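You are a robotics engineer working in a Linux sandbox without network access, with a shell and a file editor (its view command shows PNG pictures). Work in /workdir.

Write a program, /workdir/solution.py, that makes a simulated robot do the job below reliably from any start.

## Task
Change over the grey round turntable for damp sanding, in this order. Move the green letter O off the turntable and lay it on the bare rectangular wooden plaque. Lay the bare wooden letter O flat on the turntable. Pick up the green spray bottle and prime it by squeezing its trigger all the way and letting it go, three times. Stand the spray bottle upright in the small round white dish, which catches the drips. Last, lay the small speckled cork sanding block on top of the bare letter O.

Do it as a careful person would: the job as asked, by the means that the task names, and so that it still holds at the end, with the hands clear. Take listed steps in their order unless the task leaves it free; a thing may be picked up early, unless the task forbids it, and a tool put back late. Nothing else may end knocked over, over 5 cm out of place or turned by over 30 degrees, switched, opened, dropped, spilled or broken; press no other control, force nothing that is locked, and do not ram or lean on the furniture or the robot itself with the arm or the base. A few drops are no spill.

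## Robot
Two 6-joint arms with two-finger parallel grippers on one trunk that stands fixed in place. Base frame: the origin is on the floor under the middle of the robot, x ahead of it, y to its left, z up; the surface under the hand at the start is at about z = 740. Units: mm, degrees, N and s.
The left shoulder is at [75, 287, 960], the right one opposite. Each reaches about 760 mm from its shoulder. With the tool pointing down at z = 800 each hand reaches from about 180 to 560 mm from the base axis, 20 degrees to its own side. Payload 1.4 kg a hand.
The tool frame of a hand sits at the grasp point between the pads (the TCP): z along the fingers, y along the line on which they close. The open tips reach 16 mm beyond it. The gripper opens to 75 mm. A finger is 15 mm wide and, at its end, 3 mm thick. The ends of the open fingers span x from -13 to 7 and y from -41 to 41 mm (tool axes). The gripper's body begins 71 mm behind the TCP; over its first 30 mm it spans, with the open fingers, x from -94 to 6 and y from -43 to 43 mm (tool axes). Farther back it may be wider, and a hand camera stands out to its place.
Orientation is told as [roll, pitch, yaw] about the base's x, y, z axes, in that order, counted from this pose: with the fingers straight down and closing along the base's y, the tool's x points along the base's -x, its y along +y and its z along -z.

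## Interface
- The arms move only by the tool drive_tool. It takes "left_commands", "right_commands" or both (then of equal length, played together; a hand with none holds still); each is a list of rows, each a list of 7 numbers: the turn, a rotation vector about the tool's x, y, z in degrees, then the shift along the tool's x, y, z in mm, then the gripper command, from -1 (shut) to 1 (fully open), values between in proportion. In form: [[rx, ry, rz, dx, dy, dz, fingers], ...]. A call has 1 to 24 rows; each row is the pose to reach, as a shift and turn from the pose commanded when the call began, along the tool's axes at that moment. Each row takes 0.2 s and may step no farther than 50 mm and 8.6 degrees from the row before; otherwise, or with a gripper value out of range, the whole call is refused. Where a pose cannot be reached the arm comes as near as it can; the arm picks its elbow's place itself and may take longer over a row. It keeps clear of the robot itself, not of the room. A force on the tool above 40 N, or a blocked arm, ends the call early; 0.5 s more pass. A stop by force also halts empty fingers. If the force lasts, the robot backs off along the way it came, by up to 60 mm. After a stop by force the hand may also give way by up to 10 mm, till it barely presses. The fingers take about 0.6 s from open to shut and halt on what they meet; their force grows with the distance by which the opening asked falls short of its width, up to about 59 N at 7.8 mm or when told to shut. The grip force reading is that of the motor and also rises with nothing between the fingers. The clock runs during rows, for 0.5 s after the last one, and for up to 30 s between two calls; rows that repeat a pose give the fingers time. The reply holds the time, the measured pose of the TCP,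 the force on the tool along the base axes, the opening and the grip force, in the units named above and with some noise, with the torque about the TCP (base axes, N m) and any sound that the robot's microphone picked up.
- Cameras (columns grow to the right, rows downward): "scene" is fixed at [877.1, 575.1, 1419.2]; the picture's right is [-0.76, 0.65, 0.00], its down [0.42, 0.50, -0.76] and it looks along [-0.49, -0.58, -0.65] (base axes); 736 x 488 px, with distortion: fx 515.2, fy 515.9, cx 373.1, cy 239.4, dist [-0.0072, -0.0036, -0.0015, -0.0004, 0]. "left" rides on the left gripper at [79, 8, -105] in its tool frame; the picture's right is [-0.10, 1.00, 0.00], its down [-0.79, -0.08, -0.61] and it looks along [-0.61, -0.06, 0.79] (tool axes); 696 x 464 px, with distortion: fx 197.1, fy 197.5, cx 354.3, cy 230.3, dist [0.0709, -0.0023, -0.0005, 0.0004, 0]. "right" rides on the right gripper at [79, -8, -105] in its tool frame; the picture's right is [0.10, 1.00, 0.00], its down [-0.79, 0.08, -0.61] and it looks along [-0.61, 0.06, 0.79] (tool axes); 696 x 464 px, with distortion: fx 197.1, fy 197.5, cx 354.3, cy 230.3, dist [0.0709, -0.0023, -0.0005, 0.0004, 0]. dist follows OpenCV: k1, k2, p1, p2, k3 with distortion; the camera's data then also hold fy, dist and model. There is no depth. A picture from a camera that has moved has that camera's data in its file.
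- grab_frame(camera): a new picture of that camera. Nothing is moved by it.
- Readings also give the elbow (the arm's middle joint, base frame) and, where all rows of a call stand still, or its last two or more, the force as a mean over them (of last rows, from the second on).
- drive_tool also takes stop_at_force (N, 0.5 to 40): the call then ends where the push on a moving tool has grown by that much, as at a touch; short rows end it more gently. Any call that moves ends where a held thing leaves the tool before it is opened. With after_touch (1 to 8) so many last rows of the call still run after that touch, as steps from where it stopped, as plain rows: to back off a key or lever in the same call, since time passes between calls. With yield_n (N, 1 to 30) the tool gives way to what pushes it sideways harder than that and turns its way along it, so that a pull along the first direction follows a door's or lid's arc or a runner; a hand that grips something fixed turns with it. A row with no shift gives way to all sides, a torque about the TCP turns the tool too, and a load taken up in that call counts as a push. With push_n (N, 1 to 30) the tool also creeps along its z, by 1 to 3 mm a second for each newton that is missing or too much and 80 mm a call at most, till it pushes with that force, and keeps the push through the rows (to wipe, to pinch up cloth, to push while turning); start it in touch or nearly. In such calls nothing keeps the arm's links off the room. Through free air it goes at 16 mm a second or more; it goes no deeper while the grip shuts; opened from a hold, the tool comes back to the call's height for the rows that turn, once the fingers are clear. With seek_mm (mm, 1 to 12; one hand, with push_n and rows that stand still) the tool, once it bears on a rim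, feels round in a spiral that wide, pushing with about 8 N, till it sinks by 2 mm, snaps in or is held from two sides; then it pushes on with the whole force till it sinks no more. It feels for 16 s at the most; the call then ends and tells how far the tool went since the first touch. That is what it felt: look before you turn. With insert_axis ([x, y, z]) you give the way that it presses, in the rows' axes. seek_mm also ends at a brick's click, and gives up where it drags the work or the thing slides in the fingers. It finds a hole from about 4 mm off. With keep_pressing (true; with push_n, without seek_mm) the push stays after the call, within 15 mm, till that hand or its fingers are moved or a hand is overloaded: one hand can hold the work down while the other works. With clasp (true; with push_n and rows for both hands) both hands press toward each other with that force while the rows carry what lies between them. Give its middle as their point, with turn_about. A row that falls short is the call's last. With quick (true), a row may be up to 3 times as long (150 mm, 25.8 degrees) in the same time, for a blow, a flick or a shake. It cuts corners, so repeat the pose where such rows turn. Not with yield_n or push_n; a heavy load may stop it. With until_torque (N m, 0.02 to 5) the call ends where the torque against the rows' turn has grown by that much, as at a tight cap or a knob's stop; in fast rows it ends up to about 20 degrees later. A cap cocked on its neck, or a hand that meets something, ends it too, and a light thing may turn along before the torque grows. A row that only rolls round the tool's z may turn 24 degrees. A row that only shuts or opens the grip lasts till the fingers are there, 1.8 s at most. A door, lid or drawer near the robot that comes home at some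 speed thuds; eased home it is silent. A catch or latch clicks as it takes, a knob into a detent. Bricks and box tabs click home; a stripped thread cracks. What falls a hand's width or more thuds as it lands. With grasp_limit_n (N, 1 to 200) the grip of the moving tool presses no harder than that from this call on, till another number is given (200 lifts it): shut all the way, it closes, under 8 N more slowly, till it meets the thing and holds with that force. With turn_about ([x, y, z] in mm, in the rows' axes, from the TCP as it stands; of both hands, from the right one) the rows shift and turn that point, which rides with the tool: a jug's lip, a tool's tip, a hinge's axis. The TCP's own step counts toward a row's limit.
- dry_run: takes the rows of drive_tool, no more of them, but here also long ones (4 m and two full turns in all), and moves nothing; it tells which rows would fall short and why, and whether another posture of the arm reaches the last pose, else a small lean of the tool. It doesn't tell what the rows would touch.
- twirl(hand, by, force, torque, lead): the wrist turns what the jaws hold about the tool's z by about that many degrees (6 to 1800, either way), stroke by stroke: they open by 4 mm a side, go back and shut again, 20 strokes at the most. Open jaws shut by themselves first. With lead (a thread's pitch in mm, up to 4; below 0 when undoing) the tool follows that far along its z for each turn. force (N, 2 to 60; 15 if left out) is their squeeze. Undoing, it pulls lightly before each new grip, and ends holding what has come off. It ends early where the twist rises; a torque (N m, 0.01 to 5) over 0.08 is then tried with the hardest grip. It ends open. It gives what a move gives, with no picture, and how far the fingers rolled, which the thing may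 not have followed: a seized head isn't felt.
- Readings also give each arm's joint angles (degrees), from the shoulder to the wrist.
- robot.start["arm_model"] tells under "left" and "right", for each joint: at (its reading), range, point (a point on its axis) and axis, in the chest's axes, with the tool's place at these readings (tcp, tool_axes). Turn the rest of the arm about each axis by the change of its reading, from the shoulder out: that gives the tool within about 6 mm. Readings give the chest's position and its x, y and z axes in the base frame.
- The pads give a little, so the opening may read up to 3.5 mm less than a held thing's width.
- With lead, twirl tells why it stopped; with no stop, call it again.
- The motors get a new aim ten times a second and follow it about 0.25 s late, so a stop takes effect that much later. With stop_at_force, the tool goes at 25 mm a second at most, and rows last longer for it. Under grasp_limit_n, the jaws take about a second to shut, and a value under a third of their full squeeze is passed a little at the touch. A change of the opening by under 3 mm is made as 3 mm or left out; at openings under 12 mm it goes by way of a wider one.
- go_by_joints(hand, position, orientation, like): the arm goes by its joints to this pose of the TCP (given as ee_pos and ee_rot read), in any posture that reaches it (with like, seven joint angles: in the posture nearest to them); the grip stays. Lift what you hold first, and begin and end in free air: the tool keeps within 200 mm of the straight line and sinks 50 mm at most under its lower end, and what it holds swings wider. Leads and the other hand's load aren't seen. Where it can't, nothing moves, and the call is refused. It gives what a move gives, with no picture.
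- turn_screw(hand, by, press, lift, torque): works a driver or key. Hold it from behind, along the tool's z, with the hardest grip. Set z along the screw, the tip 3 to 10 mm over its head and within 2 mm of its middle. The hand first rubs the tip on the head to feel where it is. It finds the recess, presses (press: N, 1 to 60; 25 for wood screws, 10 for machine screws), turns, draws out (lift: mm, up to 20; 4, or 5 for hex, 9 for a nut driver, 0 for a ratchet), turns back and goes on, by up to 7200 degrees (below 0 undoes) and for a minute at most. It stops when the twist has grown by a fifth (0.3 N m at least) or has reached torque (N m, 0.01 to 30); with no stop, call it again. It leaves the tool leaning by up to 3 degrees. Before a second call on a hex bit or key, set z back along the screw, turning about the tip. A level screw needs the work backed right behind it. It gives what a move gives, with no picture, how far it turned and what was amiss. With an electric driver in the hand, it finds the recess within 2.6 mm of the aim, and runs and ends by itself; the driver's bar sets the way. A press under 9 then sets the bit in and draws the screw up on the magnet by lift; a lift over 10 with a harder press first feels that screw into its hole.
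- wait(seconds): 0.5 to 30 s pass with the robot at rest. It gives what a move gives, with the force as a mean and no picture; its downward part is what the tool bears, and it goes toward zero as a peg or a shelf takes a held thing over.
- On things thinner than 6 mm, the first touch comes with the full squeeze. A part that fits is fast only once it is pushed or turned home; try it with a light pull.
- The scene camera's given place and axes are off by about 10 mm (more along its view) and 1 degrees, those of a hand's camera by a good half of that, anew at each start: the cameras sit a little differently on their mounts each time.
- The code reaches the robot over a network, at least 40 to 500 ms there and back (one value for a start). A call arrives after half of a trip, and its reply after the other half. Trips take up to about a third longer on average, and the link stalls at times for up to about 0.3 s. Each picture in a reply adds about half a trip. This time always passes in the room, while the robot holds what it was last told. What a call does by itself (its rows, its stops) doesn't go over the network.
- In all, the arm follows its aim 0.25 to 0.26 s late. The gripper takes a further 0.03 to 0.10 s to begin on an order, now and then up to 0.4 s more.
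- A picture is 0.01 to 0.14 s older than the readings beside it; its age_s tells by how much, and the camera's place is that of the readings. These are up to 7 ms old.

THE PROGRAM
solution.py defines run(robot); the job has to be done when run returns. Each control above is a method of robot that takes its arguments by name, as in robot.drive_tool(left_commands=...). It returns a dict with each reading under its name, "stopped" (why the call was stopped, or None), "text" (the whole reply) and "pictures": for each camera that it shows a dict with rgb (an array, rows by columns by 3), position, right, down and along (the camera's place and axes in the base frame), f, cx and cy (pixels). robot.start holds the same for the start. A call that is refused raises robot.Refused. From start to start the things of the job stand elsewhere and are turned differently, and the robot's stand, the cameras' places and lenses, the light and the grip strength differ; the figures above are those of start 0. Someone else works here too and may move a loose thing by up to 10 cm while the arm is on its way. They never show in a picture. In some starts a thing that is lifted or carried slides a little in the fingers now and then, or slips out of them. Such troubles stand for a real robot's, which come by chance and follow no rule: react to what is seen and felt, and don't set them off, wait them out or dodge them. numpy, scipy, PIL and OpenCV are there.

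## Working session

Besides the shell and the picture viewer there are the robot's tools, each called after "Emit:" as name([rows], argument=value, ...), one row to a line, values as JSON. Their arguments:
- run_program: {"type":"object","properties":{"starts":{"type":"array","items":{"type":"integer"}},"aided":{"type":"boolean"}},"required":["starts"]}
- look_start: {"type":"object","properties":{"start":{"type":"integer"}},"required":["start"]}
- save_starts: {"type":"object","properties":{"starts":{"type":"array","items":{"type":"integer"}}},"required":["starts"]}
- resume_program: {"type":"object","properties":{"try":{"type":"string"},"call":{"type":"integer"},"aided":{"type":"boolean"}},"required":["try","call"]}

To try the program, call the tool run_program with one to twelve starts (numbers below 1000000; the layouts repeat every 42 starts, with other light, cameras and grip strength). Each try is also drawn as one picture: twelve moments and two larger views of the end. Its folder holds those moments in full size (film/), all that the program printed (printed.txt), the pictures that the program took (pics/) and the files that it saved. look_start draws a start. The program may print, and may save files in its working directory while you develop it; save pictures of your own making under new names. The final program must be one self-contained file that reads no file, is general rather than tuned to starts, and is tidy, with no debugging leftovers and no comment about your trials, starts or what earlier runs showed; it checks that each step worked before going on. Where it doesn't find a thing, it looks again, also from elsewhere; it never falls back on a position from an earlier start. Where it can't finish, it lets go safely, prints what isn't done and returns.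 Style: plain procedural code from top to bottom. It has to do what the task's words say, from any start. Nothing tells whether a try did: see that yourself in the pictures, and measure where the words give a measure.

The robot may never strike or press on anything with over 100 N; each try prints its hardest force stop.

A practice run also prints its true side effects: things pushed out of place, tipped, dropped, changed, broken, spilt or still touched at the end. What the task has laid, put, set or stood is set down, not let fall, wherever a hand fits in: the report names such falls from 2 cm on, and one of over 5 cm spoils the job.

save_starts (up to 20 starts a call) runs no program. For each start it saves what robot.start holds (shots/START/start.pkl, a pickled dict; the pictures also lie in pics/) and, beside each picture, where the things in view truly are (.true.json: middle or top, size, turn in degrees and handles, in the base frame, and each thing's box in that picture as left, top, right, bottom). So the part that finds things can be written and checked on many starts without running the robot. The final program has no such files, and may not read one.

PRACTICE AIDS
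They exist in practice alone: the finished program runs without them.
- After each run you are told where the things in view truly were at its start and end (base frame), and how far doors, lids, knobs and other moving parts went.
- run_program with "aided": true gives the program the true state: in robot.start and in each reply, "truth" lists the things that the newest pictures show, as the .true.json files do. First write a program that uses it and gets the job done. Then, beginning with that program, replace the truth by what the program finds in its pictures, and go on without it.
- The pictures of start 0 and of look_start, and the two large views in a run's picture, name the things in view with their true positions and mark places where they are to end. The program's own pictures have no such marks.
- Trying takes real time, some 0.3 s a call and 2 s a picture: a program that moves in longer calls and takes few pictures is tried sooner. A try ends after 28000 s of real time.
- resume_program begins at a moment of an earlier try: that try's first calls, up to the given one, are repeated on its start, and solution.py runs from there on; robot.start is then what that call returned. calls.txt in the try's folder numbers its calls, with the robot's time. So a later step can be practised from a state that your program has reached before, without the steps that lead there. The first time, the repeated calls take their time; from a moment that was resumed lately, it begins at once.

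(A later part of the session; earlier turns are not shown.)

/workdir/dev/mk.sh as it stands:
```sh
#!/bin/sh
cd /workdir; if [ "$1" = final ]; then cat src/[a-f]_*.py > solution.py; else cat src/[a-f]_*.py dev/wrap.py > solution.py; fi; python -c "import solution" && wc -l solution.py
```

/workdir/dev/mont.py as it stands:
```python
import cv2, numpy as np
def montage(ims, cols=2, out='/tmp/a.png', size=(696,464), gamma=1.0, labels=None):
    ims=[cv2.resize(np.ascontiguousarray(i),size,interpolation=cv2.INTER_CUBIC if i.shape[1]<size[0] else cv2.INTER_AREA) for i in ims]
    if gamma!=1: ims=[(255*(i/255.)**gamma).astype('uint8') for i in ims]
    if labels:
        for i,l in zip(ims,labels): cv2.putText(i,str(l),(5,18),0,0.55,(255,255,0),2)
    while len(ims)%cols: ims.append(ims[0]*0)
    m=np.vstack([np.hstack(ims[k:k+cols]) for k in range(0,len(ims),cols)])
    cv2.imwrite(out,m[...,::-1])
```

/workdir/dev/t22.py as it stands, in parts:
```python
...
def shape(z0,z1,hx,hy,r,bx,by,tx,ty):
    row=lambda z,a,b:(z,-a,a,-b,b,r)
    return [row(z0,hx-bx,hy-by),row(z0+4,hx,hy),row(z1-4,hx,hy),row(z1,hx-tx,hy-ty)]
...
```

```bash
cd /workdir; cp solution.py dev/final_v4.py; dev/mk.sh; cat src/a_geometry.py | sed -n 40,273p
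```

```text
1926 solution.py
def untwist(T):
    return np.concatenate([T[..., :3, 3], Rotation.from_matrix(T[..., :3, :3]).as_rotvec(degrees=True)], -1)


def apply(T, points):
    return points @ np.swapaxes(T[..., :3, :3], -1, -2) + T[..., None, :3, 3]


def apart(A, B):
    """Distance and angle between two poses."""
    x = untwist(inv(A) @ B)
    return norm(x[..., :3], axis=-1), norm(x[..., 3:], axis=-1)


def raised(T, height):
    return pose(height * UP) @ T


def pointing(position, heading, tilt, roll=0):
    """A tool pose whose fingers lean from straight down towards a heading."""
    return pose(position, turn("ZY", np.stack(np.broadcast_arrays(heading, -tilt), -1)) @ DOWN @ turn("z", roll))


def level(T, height):
    """A pose stood upright at a height, with its heading kept."""
    return pose([*T[:2, 3], height], turn("z", np.degrees(np.arctan2(T[1, 0], T[0, 0]))))


def lean_of(T):
    return np.degrees(np.arccos(min(1, T[2, 2])))


def unit(vectors):
    return vectors / norm(vectors, axis=-1, keepdims=True)


def ramp(value, zero, one):
    return np.clip((value - zero) / (one - zero), 0, 1)


# ---------------------------------------------------------------- shapes
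# A shape is a list of parts. A part is a stack of rounded rectangles, each given as
# (z, x from, x to, y from, y to, corner radius), with a colour and perhaps a hole through it.

def slab(bottom, top, half_x, half_y, radius):
    return [(z, -half_x, half_x, -half_y, half_y, radius) for z in (bottom, top)]


def turned(profile, x=0):
    return [(z, x - r, x + r, -r, r, r) for z, r in profile]


def skin(rows, step):
    """Rings of points on the side of a stack, with their normals."""
    z = np.linspace(rows[0, 0], rows[-1, 0], max(2, int((rows[-1, 0] - rows[0, 0]) / step) + 1))
    x0, x1, y0, y1, r = (np.interp(z, rows[:, 0], rows[:, k])[:, None] for k in range(1, 6))
    half = (x1 - x0) / 2 - r, (y1 - y0) / 2 - r
    corners = np.array([(1, 1), (-1, 1), (-1, -1), (1, -1), (1, 1)])
    ring = []
    for k in range(4):
        ring += [(*corners[k], k + t) for t in np.linspace(0, 1, 2 + int(1.57 * r.max() / step))]
        ring += [(*(corners[k] * (1 - t) + corners[k + 1] * t), k + 1)
                 for t in np.linspace(0, 1, 1 + int(2 * half[k % 2].max() / step))[1:-1]]
    u, v, quarter = np.array(ring).T
    cos, sin = np.cos(quarter * np.pi / 2), np.sin(quarter * np.pi / 2)
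    x, y = (x0 + x1) / 2 + u * half[0] + r * cos, (y0 + y1) / 2 + v * half[1] + r * sin
    normals = np.stack(np.broadcast_arrays(cos, sin, -np.gradient(x * cos + y * sin, z, axis=0)), -1)
    return np.stack(np.broadcast_arrays(x, y, z[:, None]), -1), unit(normals)


def part(rows, colour=None, hole=None, step=4):
    rows = np.array(rows, float)
    hole = None if hole is None else np.array(hole, float)
    skins = [skin(rows, step)] if colour else []
    if hole is not None:
        points, normals = skin(hole, step)
        skins.append((points, -normals))
    return {"rows": rows, "hole": hole, "colour": colour, "skins": skins,
            "low": rows[:, [1, 3, 0]].min(0), "high": rows[:, [2, 4, 0]].max(0)}


def side_distance(rows, points):
    x0, x1, y0, y1, r = (np.interp(points[..., 2], rows[:, 0], rows[:, k]) for k in range(1, 6))
    a = np.abs(points[..., 0] - (x0 + x1) / 2) - (x1 - x0) / 2 + r
    b = np.abs(points[..., 1] - (y0 + y1) / 2) - (y1 - y0) / 2 + r
    return corner_distance(a, b) - r


def corner_distance(a, b):
    return np.hypot(np.maximum(a, 0), np.maximum(b, 0)) + np.minimum(np.maximum(a, b), 0)


def part_distance(piece, points):
    """How far points lie outside a part; negative inside it."""
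    side = side_distance(piece["rows"], points)
    if piece["hole"] is not None:
        side = np.maximum(side, -side_distance(piece["hole"], points))
    return corner_distance(side, np.maximum(piece["low"][2] - points[..., 2], points[..., 2] - piece["high"][2]))


def distance(solids, points, most=60.0):
    """The distance of points from the nearest of some (shape, pose) pairs, up to a limit."""
    flat = points.reshape(-1, 3)
    x, y, z = np.ascontiguousarray(flat.T)
    nearest = np.full(len(flat), most)
    for shape, T in solids:
        for piece in SHAPES[shape]:
            middle = apply(T, (piece["low"] + piece["high"])[None] / 2)[0]
            half = np.abs(T[:3, :3]) @ (piece["high"] - piece["low"]) / 2 + most
            near = np.flatnonzero(np.abs(z - middle[2]) < half[2])
            near = near[np.abs(y[near] - middle[1]) < half[1]]
            near = near[np.abs(x[near] - middle[0]) < half[0]]
            local = (flat[near] - T[:3, 3]) @ T[:3, :3]
            nearest[near] = np.minimum(nearest[near], part_distance(piece, local))
    return nearest.reshape(points.shape[:-1])


def hidden(solids, points, eye):
    """Which points cannot be seen from an eye."""
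    blocked = np.zeros(len(points), bool)
    for shape, T in solids:
        start = (points - T[:3, 3]) @ T[:3, :3]
        ray = (eye - points) @ T[:3, :3] + 1e-6
        length = norm(ray, axis=1)
        for piece in SHAPES[shape]:
            a, b = (piece["low"] - start) / ray, (piece["high"] - start) / ray
            enter = np.maximum(np.minimum(a, b).max(1), 1.5 / length)
            leave = np.minimum(np.maximum(a, b).min(1), 1)
            k = np.flatnonzero((enter < leave) & ~blocked)
            t = np.linspace(enter[k], leave[k], 16)[1:-1, :, None]
            blocked[k] = part_distance(piece, start[k] + t * ray[k]).min(0) < -0.4
    return blocked


def cloud(shape, step):
    """Points spread over a shape's sides."""
    points = np.concatenate([skin(piece["rows"], step)[0].reshape(-1, 3) for piece in SHAPES[shape]])
    return points[np.unique(np.round(points / step * 1.5), axis=0, return_index=True)[1]]


def letter(colour):
    return [part(slab(0, 31, 55, 75, 45.5), colour, hole=slab(0, 31, 19, 39.5, 18))]


FINGER = [(z, x, 6, inner, outer, 0.1) for z, x, inner, outer in
          [(-63, -83, 4, 24), (-52, -70, 4, 24), (-43, -60, 3.8, 20), (-28, -44, 2.2, 13.7), (-14, -30, 1.1, 7.8),
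           (-2, -20.3, 0.5, 5.6), (8, -10.5, 0.1, 3.9), (14, 2.7, 0.1, 2.1)]]
MIRRORED = [(z, x0, x1, -y1, -y0, r) for z, x0, x1, y0, y1, r in FINGER]
SHAPES = {
    "turntable": [part(turned([(49, 110), (58, 110)]), "bright"), part(turned([(0, 76), (49, 76)]))],
    "green O": letter("mint"),
    "bottle": [
        part([(z, -a, a, -b, b, r) for z, a, b, r in
              [(0, 37, 22, 18), (5, 40.5, 25.5, 22), (74, 40.5, 25.5, 22), (82, 38.5, 24.5, 21), (100, 30, 21, 19),
               (130, 14.5, 13.5, 13.5), (138, 12.7, 12.7, 12.7), (161, 12.7, 12.7, 12.7)]], "green"),
        part(turned([(161, 15.7), (181, 15.7)]), "orange"),
        part(turned([(181, 10), (192, 10)]), "orange"),
        part([(181, 30, 39, -13, 13, 3), (191, 15, 38, -13, 13, 3), (193, -10, 37.5, -13, 13, 3),
              (203, -45, 35.5, -13, 13, 3), (212, -45, 33, -13, 13, 3), (221, -45, 25, -13, 13, 3),
              (224, -45, -20, -12, 12, 3)], "white"),
        part([(205, -58, -45, -8, 8, 1), (221, -58, -45, -8, 8, 1)], "orange"),
        part([(154, -45, -39, -5, 5, 1), (175, -47.3, -39.5, -5.5, 5.5, 1), (200, -40, -31, -5.5, 5.5, 1)], "orange")],
    "bare O": letter("tan"),
    "dish": [part(turned([(0, 34), (8, 40), (18, 43), (24, 50), (27, 52)]), "white")],
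    "plaque": [part(slab(0, 18, 85, 55, 18), "tan")],
    "block": [part([(z, -a, a, -b, b, 0.5) for z, a, b in [(0, 53, 30), (4, 55, 31), (25, 55, 31), (29, 53.5, 30)]],
                   "cork")],
    "finger": [part(FINGER[:3]), part(FINGER[2:], "dark", step=2)],
    "thumb": [part(MIRRORED[:3]), part(MIRRORED[2:], "dark", step=2)],
    "palm": [part([(z, -95, 6, -46, 46, 2) for z in (-102, -63)]), part(turned([(-200, 29), (-102, 29)], -44))],
    "camera": [part([(z, -20, 80, -8, 8, 2) for z in (-135, -119)]),
               part([(-141, 84, 88, -19, 19, 1), (-127, 73, 104, -19, 19, 1), (-110, 89, 93, -19, 19, 1)])],
    "upper arm": [part(turned([(-35, 40), (295, 40)]))],
    "forearm": [part(turned([(-30, 45), (280, 45)]))],
    "wrist": [part(turned([(-20, 45), (105, 45)]))],
    "motor": [part(turned([(20, 31), (85, 31)]))],
    "shoulder": [part(turned([(-100, 50), (0, 50)]))],
    "stand": [part([(z, -80, 160, -430, 430, 1) for z in (800, 860)]), part(turned([(860, 30), (1500, 30)], -20)),
              part(turned([(0, 70), (800, 70)]))],
}
THINGS = ["turntable", "green O", "bottle", "bare O", "dish", "plaque", "block"]
FINGERS = ["finger", "thumb"]
TOPS = {"turntable": 58, "green O": 31, "bare O": 31, "dish": 10, "plaque": 18, "block": 30}
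CARRIERS = {"green O": ["turntable", "plaque"], "bare O": ["turntable"], "bottle": ["dish"],
            "block": ["turntable", "bare O"]}  # what each thing can rest on, besides the table


# ---------------------------------------------------------------- the arms

UPPER_ARM, FOREARM, FOREARM_BEND = 264.0, np.hypot(60, 245), np.arctan2(60, 245)
JOINT_LOW = np.array([-148.0, -88, 16, -88, 2, -118])
JOINT_HIGH = np.array([173.0, 118, 175, 88, 178, 118])


def arm_axes(heading):
    """The level directions along and across an arm that is swung to a heading (radians)."""
    cos, sin = np.cos(heading), np.sin(heading)
    return np.stack([cos, sin, 0 * cos], -1), np.stack([-sin, cos, 0 * cos], -1)


def forward(hand, angles):
    """The tool pose, and the points of shoulder, elbow, both wrist joints and the end of the wrist's motor."""
    q = np.radians(np.moveaxis(angles, -1, 0))[..., None]
    side = SIDE[hand]
    along, across = arm_axes(-side * q[0, ..., 0])
    pitch = q[1] + q[2] + q[3]
    upper, fore, link, normal = (np.sin(a) * along + np.cos(a) * UP for a in
                                 (q[1], q[1] + q[2] - FOREARM_BEND, pitch, pitch + np.pi / 2))
    shoulder = [60, 300 * side, 960] + 20 * along
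    joints = np.cumsum([shoulder, UPPER_ARM * upper, FOREARM * fore, 74 * link, -85 * normal], 0)
    z = np.sin(q[4]) * link - side * np.cos(q[4]) * across
    x = np.cos(q[5]) * normal - side * np.sin(q[5]) * np.cross(z, normal)
    return pose(joints[3] + 166.3 * z + 44 * x, np.stack([x, np.cross(z, x), z], -1)), np.moveaxis(joints, 0, -2)


def backward(hand, T):
    """The joint angles for a tool pose, and how many mm the arm could stretch farther."""
    side = SIDE[hand]
    x, z = T[..., :3, 0], T[..., :3, 2]
    wrist = T[..., :3, 3] - 166.3 * z - 44 * x - [60, 300 * side, 960]
    heading = np.arctan2(wrist[..., 1], wrist[..., 0])
    along, across = arm_axes(heading)
    pitch = (np.arctan2((z * along).sum(-1), z[..., 2]) + np.pi / 2) % (2 * np.pi) - np.pi / 2
    normal = np.cos(pitch)[..., None] * along - np.sin(pitch)[..., None] * UP
    yaw = np.arccos(np.clip(-side * (z * across).sum(-1), -1, 1))
    roll = np.arctan2(-side * (x * np.cross(z, normal)).sum(-1), (x * normal).sum(-1))
    out = np.hypot(wrist[..., 0], wrist[..., 1]) - 20 - 74 * np.sin(pitch)
    high = wrist[..., 2] - 74 * np.cos(pitch)
    span = np.hypot(out, high)
    bend = np.arccos(np.clip((span ** 2 - UPPER_ARM ** 2 - FOREARM ** 2) / (2 * UPPER_ARM * FOREARM), -1, 1))
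    shoulder = np.arctan2(out, high) - np.arctan2(FOREARM * np.sin(bend), UPPER_ARM + FOREARM * np.cos(bend))
    elbow = bend + FOREARM_BEND
    angles = np.stack([-side * heading, shoulder, elbow, pitch - shoulder - elbow, yaw, roll], -1)
    return np.degrees(angles), UPPER_ARM + FOREARM - span
```

Emit:
run_program(starts=[1037,1044,1023], aided=true)

```text
start 1037: the program ran to its end; ended at 544 s after 383 calls; force stops 0; side effects: none; picture: runs/038_start1037/film.png
truly, at the start (base frame, mm): ring letter middle [605.0, -146.0, 813.0], turned 21.0 degrees; bare plaque middle [725.0, -47.0, 749.0], turned -61.0 degrees; bare oh letter middle [280.0, -83.0, 755.0], turned 29.0 degrees; water mister middle [586.0, 71.0, 852.0], turned -37.0 degrees; small spray bottle trigger middle [562.0, 89.0, 920.0], turned to -0.0 degrees (shut 0.0, open 20.0); mixing dish middle [554.0, 258.0, 754.0], turned 109.0 degrees; sanding block middle [422.0, -16.0, 755.0], turned -153.0 degrees; jar lid middle [319.0, -624.0, 819.0], turned 160.0 degrees; stencilled tee letter middle [222.0, -365.0, 755.0], turned -135.0 degrees; mosaic letter middle [135.0, -457.0, 755.0], turned -135.0 degrees; sage paint jar middle [319.0, -624.0, 782.0], turned 160.0 degrees; tub lid middle [81.0, -632.0, 789.0], turned 171.0 degrees; grey paintbrush middle [457.0, -532.0, 746.0], turned -57.0 degrees; filler tub middle [81.0, -632.0, 765.0], turned 171.0 degrees; crumpled glove middle [423.0, -648.0, 746.0]; black paintbrush middle [262.0, -789.0, 829.0], turned -174.0 degrees
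truly, at the end (base frame, mm): ring letter middle [718.0, -19.0, 773.0], turned 41.0 degrees; bare plaque middle [726.0, -47.0, 749.0], turned -61.0 degrees; bare oh letter middle [608.0, -164.0, 813.0], turned -55.0 degrees; water mister middle [549.0, 258.0, 862.0], turned 3.0 degrees; small spray bottle trigger middle [520.0, 257.0, 930.0], turned to -0.0 degrees (shut 0.0, open 20.0); mixing dish middle [555.0, 258.0, 754.0], turned 109.0 degrees; sanding block middle [609.0, -165.0, 844.0], turned -144.0 degrees; jar lid middle [319.0, -624.0, 819.0], turned 160.0 degrees; sage paint jar middle [319.0, -624.0, 782.0], turned 160.0 degrees; mosaic letter middle [135.0, -457.0, 755.0], turned -135.0 degrees; stencilled tee letter middle [222.0, -365.0, 755.0], turned -135.0 degrees; tub lid middle [81.0, -632.0, 789.0], turned 171.0 degrees; filler tub middle [81.0, -632.0, 765.0], turned 171.0 degrees; black paintbrush middle [262.0, -789.0, 829.0], turned -174.0 degrees; jar lid middle [113.0, -775.0, 805.0], turned -142.0 degrees; grey paintbrush middle [457.0, -532.0, 746.0], turned -57.0 degrees
truly, parts that move: small spray bottle trigger turns from 0 (shut) to 20 (open) degrees: -0 at the start, -0 to 20 on the way, -0 at the end; banding wheel head turns from 0 (shut) to 360 (open) degrees: -0 at the start, -0.3 to 2.5 on the way, 1.7 at the end
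The turntable is changed over.

start 1044: the program ran to its end; ended at 357 s after 226 calls; force stops 0; side effects: none; picture: runs/038_start1044/film.png
truly, at the start (base frame, mm): ring letter middle [299.0, -587.0, 813.0], turned -38.0 degrees; bare plaque middle [510.0, -560.0, 749.0], turned -90.0 degrees; bare oh letter middle [98.0, -514.0, 755.0], turned 173.0 degrees; banding wheel top top [310.0, -590.0, 798.0], turned 180.0 degrees; water mister middle [390.0, -383.0, 852.0], turned 128.0 degrees; small spray bottle trigger middle [409.0, -407.0, 920.0], turned to -0.0 degrees (shut 0.0, open 20.0); mixing dish middle [603.0, -374.0, 754.0], turned -4.0 degrees; sanding block middle [268.0, -229.0, 755.0], turned -153.0 degrees; banding wheel head middle [310.0, -590.0, 792.0], turned to -0.0 degrees (shut 0.0, open 360.0); banding wheel middle [310.0, -590.0, 762.0], turned -180.0 degrees
truly, at the end (base frame, mm): ring letter middle [510.0, -559.0, 773.0], turned 1.0 degrees; bare plaque middle [510.0, -560.0, 749.0], turned -90.0 degrees; bare oh letter middle [317.0, -590.0, 813.0], turned 146.0 degrees; banding wheel top top [310.0, -590.0, 798.0], turned -175.0 degrees; water mister middle [611.0, -374.0, 862.0], turned 180.0 degrees; small spray bottle trigger middle [641.0, -375.0, 930.0], turned to -0.0 degrees (shut 0.0, open 20.0); mixing dish middle [603.0, -374.0, 754.0], turned -5.0 degrees; sanding block middle [316.0, -590.0, 844.0], turned -129.0 degrees; banding wheel head middle [310.0, -590.0, 792.0], turned to 5.3 degrees (shut 0.0, open 360.0)
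truly, parts that move: small spray bottle trigger turns from 0 (shut) to 20 (open) degrees: -0 at the start, -0 to 20 on the way, -0 at the end; banding wheel head turns from 0 (shut) to 360 (open) degrees: -0 at the start, -0 to 5.5 on the way, 5.3 at the end
The turntable is changed over.

start 1023: the program ran to its end; ended at 559 s after 368 calls; force stops 0; side effects: none; picture: runs/038_start1023/film.png
truly, at the start (base frame, mm): ring letter middle [549.0, -184.0, 813.0], turned -163.0 degrees; bare plaque middle [675.0, -66.0, 749.0], turned 121.0 degrees; bare oh letter middle [238.0, -168.0, 755.0], turned 38.0 degrees; banding wheel top top [566.0, -198.0, 798.0], turned -135.0 degrees; water mister middle [416.0, -90.0, 852.0], turned 84.0 degrees; small spray bottle trigger middle [413.0, -121.0, 920.0], turned to -0.0 degrees (shut 0.0, open 20.0); mixing dish middle [610.0, 287.0, 754.0], turned 172.0 degrees; sanding block middle [321.0, 75.0, 755.0], turned -133.0 degrees; banding wheel head middle [566.0, -198.0, 792.0], turned to -0.0 degrees (shut 0.0, open 360.0); stencilled tee letter middle [187.0, -400.0, 755.0], turned -135.0 degrees; banding wheel middle [566.0, -198.0, 762.0], turned -135.0 degrees; mosaic letter middle [100.0, -492.0, 755.0], turned -135.0 degrees; grey paintbrush middle [421.0, -567.0, 746.0], turned -57.0 degrees
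truly, at the end (base frame, mm): ring letter middle [672.0, -42.0, 773.0], turned -143.0 degrees; bare plaque middle [675.0, -67.0, 749.0], turned 121.0 degrees; bare oh letter middle [568.0, -199.0, 813.0], turned -113.0 degrees; banding wheel top top [566.0, -198.0, 798.0], turned -134.0 degrees; water mister middle [620.0, 282.0, 861.0], turned 167.0 degrees; small spray bottle trigger middle [650.0, 274.0, 929.0], turned to -0.0 degrees (shut 0.0, open 20.0); mixing dish middle [611.0, 287.0, 754.0], turned 172.0 degrees; sanding block middle [568.0, -200.0, 844.0], turned 158.0 degrees; jar lid middle [284.0, -659.0, 819.0], turned 160.0 degrees; stencilled tee letter middle [187.0, -400.0, 755.0], turned -135.0 degrees; sage paint jar middle [284.0, -659.0, 782.0], turned 160.0 degrees; mosaic letter middle [100.0, -492.0, 755.0], turned -135.0 degrees; tub lid middle [46.0, -667.0, 789.0], turned 171.0 degrees; grey paintbrush middle [421.0, -567.0, 746.0], turned -57.0 degrees; filler tub middle [46.0, -667.0, 765.0], turned 171.0 degrees; crumpled glove middle [387.0, -684.0, 746.0]
truly, parts that move: small spray bottle trigger turns from 0 (shut) to 20 (open) degrees: -0 at the start, -0 to 20 on the way, -0 at the end; banding wheel head turns from 0 (shut) to 360 (open) degrees: -0 at the start, -0.7 to 1.4 on the way, 1.4 at the end; glue gun trigger turns from 0 (shut) to 22 (open) degrees: -0 at the start, -0 to -0 on the way, -0 at the end
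Trouble: the green O slipped out of the left hand
The turntable is changed over.
```

```bash
cd /workdir; for r in 038_start1037 038_start1044 038_start1023 036_start1023; do echo == $r; n=$(grep -n watch_bottle runs/$r/log.txt | head -1 | cut -d: -f1); sed -n "$n,+26p" runs/$r/log.txt | grep -v -e '< route' | sed -e 's/  */ /g' -e "s/'//g" | cut -c1-170; done
```

```text
== 038_start1037
306 444.5 < watch_bottle [right] 0.1s
311 448.7 < glide [left] miss [-0.2 -0. 0.3] 0.2deg 0.0s
313 449.9 look#61 scene bot dis | tur gre bot bar dis pla blo | (-1,2,0) bot(-3,-1,-1 t1/1) 0.3s
315 451.5 look#62 right bot dis | bot dis | (-1,2,1) bot(-1,0,1 t1/1) 0.8s
316 453.3 < glide [left] miss [ 0.9 -0.5 -1. ] 0.2deg 0.0s
316 453.3 < home_in [left] miss [ 0.9 -0.5 -1. ] 0.2deg 1.2s
319 455.9 < glide [left] miss [0.1 1.5 0.2] 0.2deg 0.0s
321 457.0 look#63 scene bot dis | tur gre bot bar dis pla blo | (-1,2,1) bot(-2,0,1 t1/1) 0.3s
323 458.6 look#64 right bot dis | bot dis | (-1,2,1) bot(-0,0,2 t1/0) 0.6s
324 460.4 < glide [left] miss [-0.7 0.4 -2. ] 0.2deg 0.0s
324 460.4 < home_in [left] miss [-0.7 0.4 -2. ] 0.2deg 1.0s
326 462.1 < glide [left] miss [0.5 1.2 0. ] 0.1deg 0.0s
327 464.0 drive l 6 [569.1 262.1 965.5] w 23.8 f 52.8 [-5.4 1.2 4.6] 
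327 464.0 < glide [left] miss [ 1.2 0.4 11.9] 1.5deg 0.0s
329 465.1 look#65 right bot dis | bot dis | (-1,2,1) bot(-1,0,0 t2/1) 0.7s
330 467.1 drive l 2 [569.5 261.7 966.2] w 23.8 f 52.4 [-0.3 0. 2.4] 
331 468.7 drive l 2 [569.5 262.1 966.4] w 63.7 f 0.2 [-0.3 0.9 -0.2] 
332 470.9 drive l 8 [ 569.2 261.5 1026.3] w 63.7 f 0.0 [ 0. -0.1 -2. ] 
332 470.9 < glide [left] miss [ 0.7 -0.7 -0.4] 0.1deg 0.0s
334 472.1 look#66 left bot | bot | (-0,2,1) 0.2s
334 472.1 < set_down [left, bottle, dish] True 4.2s
336 473.6 look#67 scene dis bot | tur gre bot bar dis pla blo | (-0,2,0) 0.3s
336 473.6 < locate [dish, bottle] 0.3s
338 475.2 look#68 scene bar blo | tur gre bot bar dis pla blo | (-0,2,0) bot(-3,0,0 t1/1) 1.0s
338 475.2 < locate [bare O, block] 1.1s
338 475.2 < plan [block] cost 0.0 right [419.7 -16.9 766. ] h27 t36 spot False 0.2s
== 038_start1044
152 264.8 < watch_bottle [left] 0.1s
156 267.9 < glide [right] miss [ 1.4 -0.1 1.1] 0.3deg 0.0s
159 270.0 look#44 scene bot dis | tur gre bot bar dis pla blo | (-3,-5,1) bot(1,-2,3 t2/1) 0.5s
161 271.6 look#45 left bot dis | gre bot dis pla | (-3,-5,1) bot(1,-1,1 t2/2) 0.5s
161 271.6 < home_in [right] miss [-0.7 -0.6 -2. ] 0.9deg 1.0s
162 273.3 drive r 3 [ 606.1 -375.7 979.1] w 23.7 f 56.8 [ 4.1 -1.1 -1.7] 
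162 273.3 < glide [right] miss [0.8 0.7 1.9] 0.4deg 0.0s
164 274.3 look#46 scene bot dis | tur gre bot bar dis pla blo | (-3,-4,1) bot(4,0,0 t1/1) 0.5s
166 276.0 look#47 left bot dis | gre bot dis pla | (-3,-4,1) bot(1,0,1 t1/1) 0.4s
166 276.0 < home_in [right] miss [ 0.4 -0.2 2.5] 0.2deg 1.0s
167 277.6 drive r 3 [ 606. -375.5 968. ] w 23.7 f 56.7 [ 1. 0.2 -3.6] 
167 277.6 < glide [right] miss [ 0.4 -0.2 -0.2] 0.2deg 0.0s
168 279.4 drive r 6 [ 606.5 -374.6 963.9] w 23.7 f 57.3 [-2.3 -1. 6.9] 
168 279.4 < glide [right] miss [ 1. 0.6 11.7] 0.9deg 0.0s
170 280.4 look#48 left bot dis | gre bot dis pla | (-3,-5,1) bot(1,-0,0 t1/1) 0.4s
171 281.9 drive r 2 [ 606.2 -374.6 964.9] w 23.7 f 56.5 [ 0.9 -0.8 0.5] 
172 283.0 drive r 2 [ 606. -374.7 964.3] w 63.6 f 0.0 [ 2.9 -1.1 1. ] 
173 285.2 drive r 8 [ 605.8 -375. 1023.6] w 63.6 f 0.0 [-7.3 0.9 -3.3] 
173 285.2 < glide [right] miss [-0.3 -0.3 -0.7] 0.1deg 0.0s
175 286.2 look#49 right bot | bot | (-4,-5,-0) bot(4,0,-0 t1/1) 0.2s
175 286.2 < set_down [right, bottle, dish] True 3.9s
177 287.6 look#50 scene dis bot | tur gre bot bar dis pla blo | (-4,-5,-0) bot(4,0,-1 t1/1) 0.3s
177 287.6 < locate [dish, bottle] 0.3s
179 289.1 look#51 scene bar blo | tur gre bot bar dis pla blo | (-4,-5,-0) bot(4,0,-1 t1/1) 0.3s
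179 289.1 < locate [bare O, block] 0.4s
179 289.1 < plan [block] cost 0.5 right [ 268.6 -229.7 765.3] h14 t0 spot False 0.1s
== 038_start1023
295 452.4 < watch_bottle [right] 0.1s
299 456.3 < glide [left] miss [-0. 1.1 -1.3] 0.3deg 0.0s
301 457.5 look#57 scene bot dis | tur gre bot bar dis pla blo | (1,-6,0) bot(1,1,0 t1/1) 0.4s
303 459.5 look#58 right bot dis | bot dis | (1,-6,0) bot(2,1,1 t1/1) 0.7s
303 459.5 < home_in [left] miss [ 1.2 1.2 -0.7] 0.8deg 1.2s
306 463.5 < glide [left] miss [-0.2 -2. -0.4] 0.3deg 0.0s
308 464.7 look#59 scene bot dis | tur gre bot bar dis pla blo | (1,-6,0) bot(2,-1,2 t1/1) 0.6s
310 466.9 look#60 right bot dis? | bot | (1,-6,0) bot(2,-1,1 t1/1) 0.6s
310 466.9 < home_in [left] miss [-0.6 -0.5 -0.8] 0.3deg 1.2s
312 469.8 < glide [left] miss [ 0.3 -0.6 0.4] 0.1deg 0.0s
313 471.7 drive l 6 [629.6 278.8 955.7] w 23.8 f 57.3 [-2.7 0.5 7.3] 
313 471.7 < glide [left] miss [-0.6 0.9 10.7] 1.3deg 0.0s
315 472.9 look#61 right bot dis? | bot | (1,-6,0) bot(3,0,0 t1/1) 0.6s
316 475.1 drive l 2 [630.1 279.3 956.9] w 23.8 f 57.1 [ 0.2 -0.2 0.9] 
317 476.4 drive l 2 [630.1 278.9 956.8] w 63.8 f 0.0 [ 0.1 -0.8 0.8] 
318 478.7 drive l 8 [ 629.6 278.2 1014.2] w 63.8 f 0.1 [-1.7 -0.6 -3.8] 
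318 478.7 < glide [left] miss [-0.7 -0.7 -2.5] 0.3deg 0.0s
320 480.0 look#62 left bot | gre bot | (0,-6,0) bot(6,-0,1 t1/1) 0.4s
320 480.0 < set_down [left, bottle, dish] True 4.7s
322 482.0 look#63 scene dis bot | tur gre bot bar dis pla blo | (1,-6,0) 0.3s
322 482.0 < locate [dish, bottle] 0.3s
324 483.9 look#64 scene bar blo | tur gre bot bar dis pla blo | (1,-6,0) 0.3s
324 483.9 < locate [bare O, block] 0.4s
324 483.9 < plan [block] cost 0.0 right [320.7 68. 765.4] h47 t36 spot False 0.2s
326 491.4 drive l 24 [ 260.7 481.9 1038.5] w 63.8 f 0.1 [-3.5 -2.8 -4.9] 
327 492.7 drive l 3 [ 230.3 511.5 1046.7] w 63.8 f 0.2 [-1.9 -3.9 -4.6] 
== 036_start1023
320 461.3 < watch_bottle [right] 0.1s
324 465.2 < glide [left] miss [ 0.2 1.1 -1. ] 0.3deg 0.0s
326 466.4 look#55 scene bot dis | tur gre bot bar dis pla blo | 0.4s
328 468.4 look#56 right bot dis | bot dis | 0.8s
329 470.5 < glide [left] miss [ 1. 1. -2.1] 0.2deg 0.0s
329 470.5 < home_in [left] miss [ 1. 1. -2.1] 0.2deg 1.2s
332 473.4 < glide [left] miss [0.1 0.8 0.5] 0.4deg 0.0s
334 474.6 look#57 scene bot dis | tur gre bot bar dis pla blo | 0.4s
336 476.6 look#58 right bot dis? | bot | 0.7s
336 476.6 < home_in [left] miss [ 0.9 -0.1 0. ] 0.4deg 1.1s
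339 480.4 < glide [left] miss [-0.1 0.3 -0.2] 0.5deg 0.0s
340 482.4 drive l 6 [629.8 284.4 962.1] w 23.8 f 56.8 [ 0. -1. 5.4] 
340 482.4 < glide [left] miss [-0.2 1.1 11.4] 1.0deg 0.0s
342 483.6 look#59 right bot dis? | bot | 0.6s
343 485.8 drive l 2 [630. 284.7 962.7] w 23.8 f 56.7 [-0.9 -0.1 -0.4] 
344 487.4 drive l 2 [630. 284.6 962.8] w 63.8 f 0.1 [0.7 0.5 0.1] 
345 489.7 drive l 8 [ 629.5 284.2 1022.2] w 63.8 f 0.1 [-3.4 0.4 -3.4] 
345 489.7 < glide [left] miss [-0.6 -0.4 -0.5] 0.1deg 0.0s
347 491.0 look#60 left bot | bot | 0.2s
347 491.0 < set_down [left, bottle, dish] True 4.2s
349 492.8 look#61 scene dis bot | tur gre bot bar dis pla blo | 0.3s
349 492.8 < locate [dish, bottle] 0.4s
349 492.8 < get_clear [] 0.0s
351 494.7 look#62 scene dis bot | tur gre bot bar dis pla blo | 0.3s
351 494.7 < locate [dish, bottle] 0.4s
351 494.7 < plan [bottle] cost 0.2 left [620.1 259.4 960.6] h7 t44 spot False 0.2s
```

```bash
cd /workdir; ls runs/037_start1044/pics/*.png | xargs -n1 basename | tr '\n' ' '; echo; sed -n 175,300p runs/037_start1044/calls.txt | cut -c1-100 | head -30
```

```text
000_left.png 000_right.png 000_scene.png 008_left.png 015_right.png 022_left.png 028_right.png 032_left.png 037_scene.png 039_scene.png 050_right.png 053_right.png 060_right.png 065_right.png 067_scene.png 070_right.png 079_right.png 081_scene.png 083_scene.png 089_right.png 092_right.png 098_right.png 103_right.png 105_scene.png 108_right.png 116_right.png 118_scene.png 120_scene.png 125_right.png 129_right.png 134_scene.png 138_scene.png 144_left.png 147_left.png 165_left.png 173_scene.png 175_scene.png 185_scene.png 187_left.png 190_scene.png 192_left.png 196_left.png 201_right.png 203_scene.png 205_scene.png 213_right.png 217_right.png 222_scene.png 233_scene.png 235_scene.png 244_scene.png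 246_left.png 250_scene.png 252_left.png 257_left.png 262_right.png 264_scene.png 266_scene.png 274_right.png 277_right.png 283_scene.png 294_scene.png 296_scene.png 305_scene.png 307_left.png 311_scene.png 313_left.png 317_left.png 322_right.png 324_scene.png 326_scene.png 335_right.png 338_right.png 344_right.png 348_right.png 350_scene.png 353_right.png 360_right.png 362_scene.png 367_scene.png 369_scene.png 371_scene.png 373_scene.png 
175 288.4 s wait
176 288.4 s grab_frame
177 289.9 s wait
178 290.0 s grab_frame
179 291.3 s go_by_joints
180 296.7 s drive_tool
181 299.6 s drive_tool
182 300.4 s go_by_joints
183 302.5 s drive_tool
184 303.5 s drive_tool
185 304.5 s wait
186 304.6 s grab_frame
187 306.9 s drive_tool
188 308.0 s wait
189 308.1 s grab_frame
190 311.9 s drive_tool
191 313.2 s drive_tool
192 315.8 s drive_tool
193 316.9 s wait
194 316.9 s grab_frame
195 318.1 s go_by_joints
196 318.9 s go_by_joints
197 319.7 s go_by_joints
198 320.5 s go_by_joints
199 321.3 s go_by_joints
200 322.0 s go_by_joints
201 322.8 s go_by_joints
202 323.6 s go_by_joints
203 324.4 s go_by_joints
204 325.5 s wait
```

```bash
cd /workdir; cat > /tmp/m.py <<'E'
import cv2,numpy as np
def crop(f,x,y,w,h,s):
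    im=cv2.imread(f); c=im[max(0,y):y+h,max(0,x):x+w]; c=cv2.resize(c,None,fx=s,fy=s,interpolation=cv2.INTER_CUBIC); cv2.putText(c,f.split('/')[-1][:-4],(3,14),0,0.5,(0,255,255),1); return c
import sys
r='runs/037_start1044/pics/'
a=np.hstack([crop(r+k+'_scene.png',440,85,90,135,2.3) for k in ('190','203','250','264','311','324')])
r='runs/037_start1037/pics/'
import glob
ks=[f.split('/')[-1][:3] for f in sorted(glob.glob(r+'*scene.png'))]; print(ks)
b=np.hstack([crop(r+k+'_scene.png',380,230,130,195,2.3*90/130) for k in ('362' if '362' in ks else ks[-14],'403','412','427','458','460')])
w=min(a.shape[1],b.shape[1]); cv2.imwrite('/tmp/a.png',np.vstack([a[:,:w],b[:,:w]]))
E
python /tmp/m.py
```

```text
['000', '034', '036', '039', '047', '065', '087', '089', '095', '113', '137', '151', '153', '179', '192', '194', '222', '240', '282', '284', '290', '295', '309', '311', '313', '335', '347', '352', '354', '356', '363', '372', '376', '378', '384', '389', '403', '410', '412', '414', '427', '431', '433', '439', '444', '458', '460']
```

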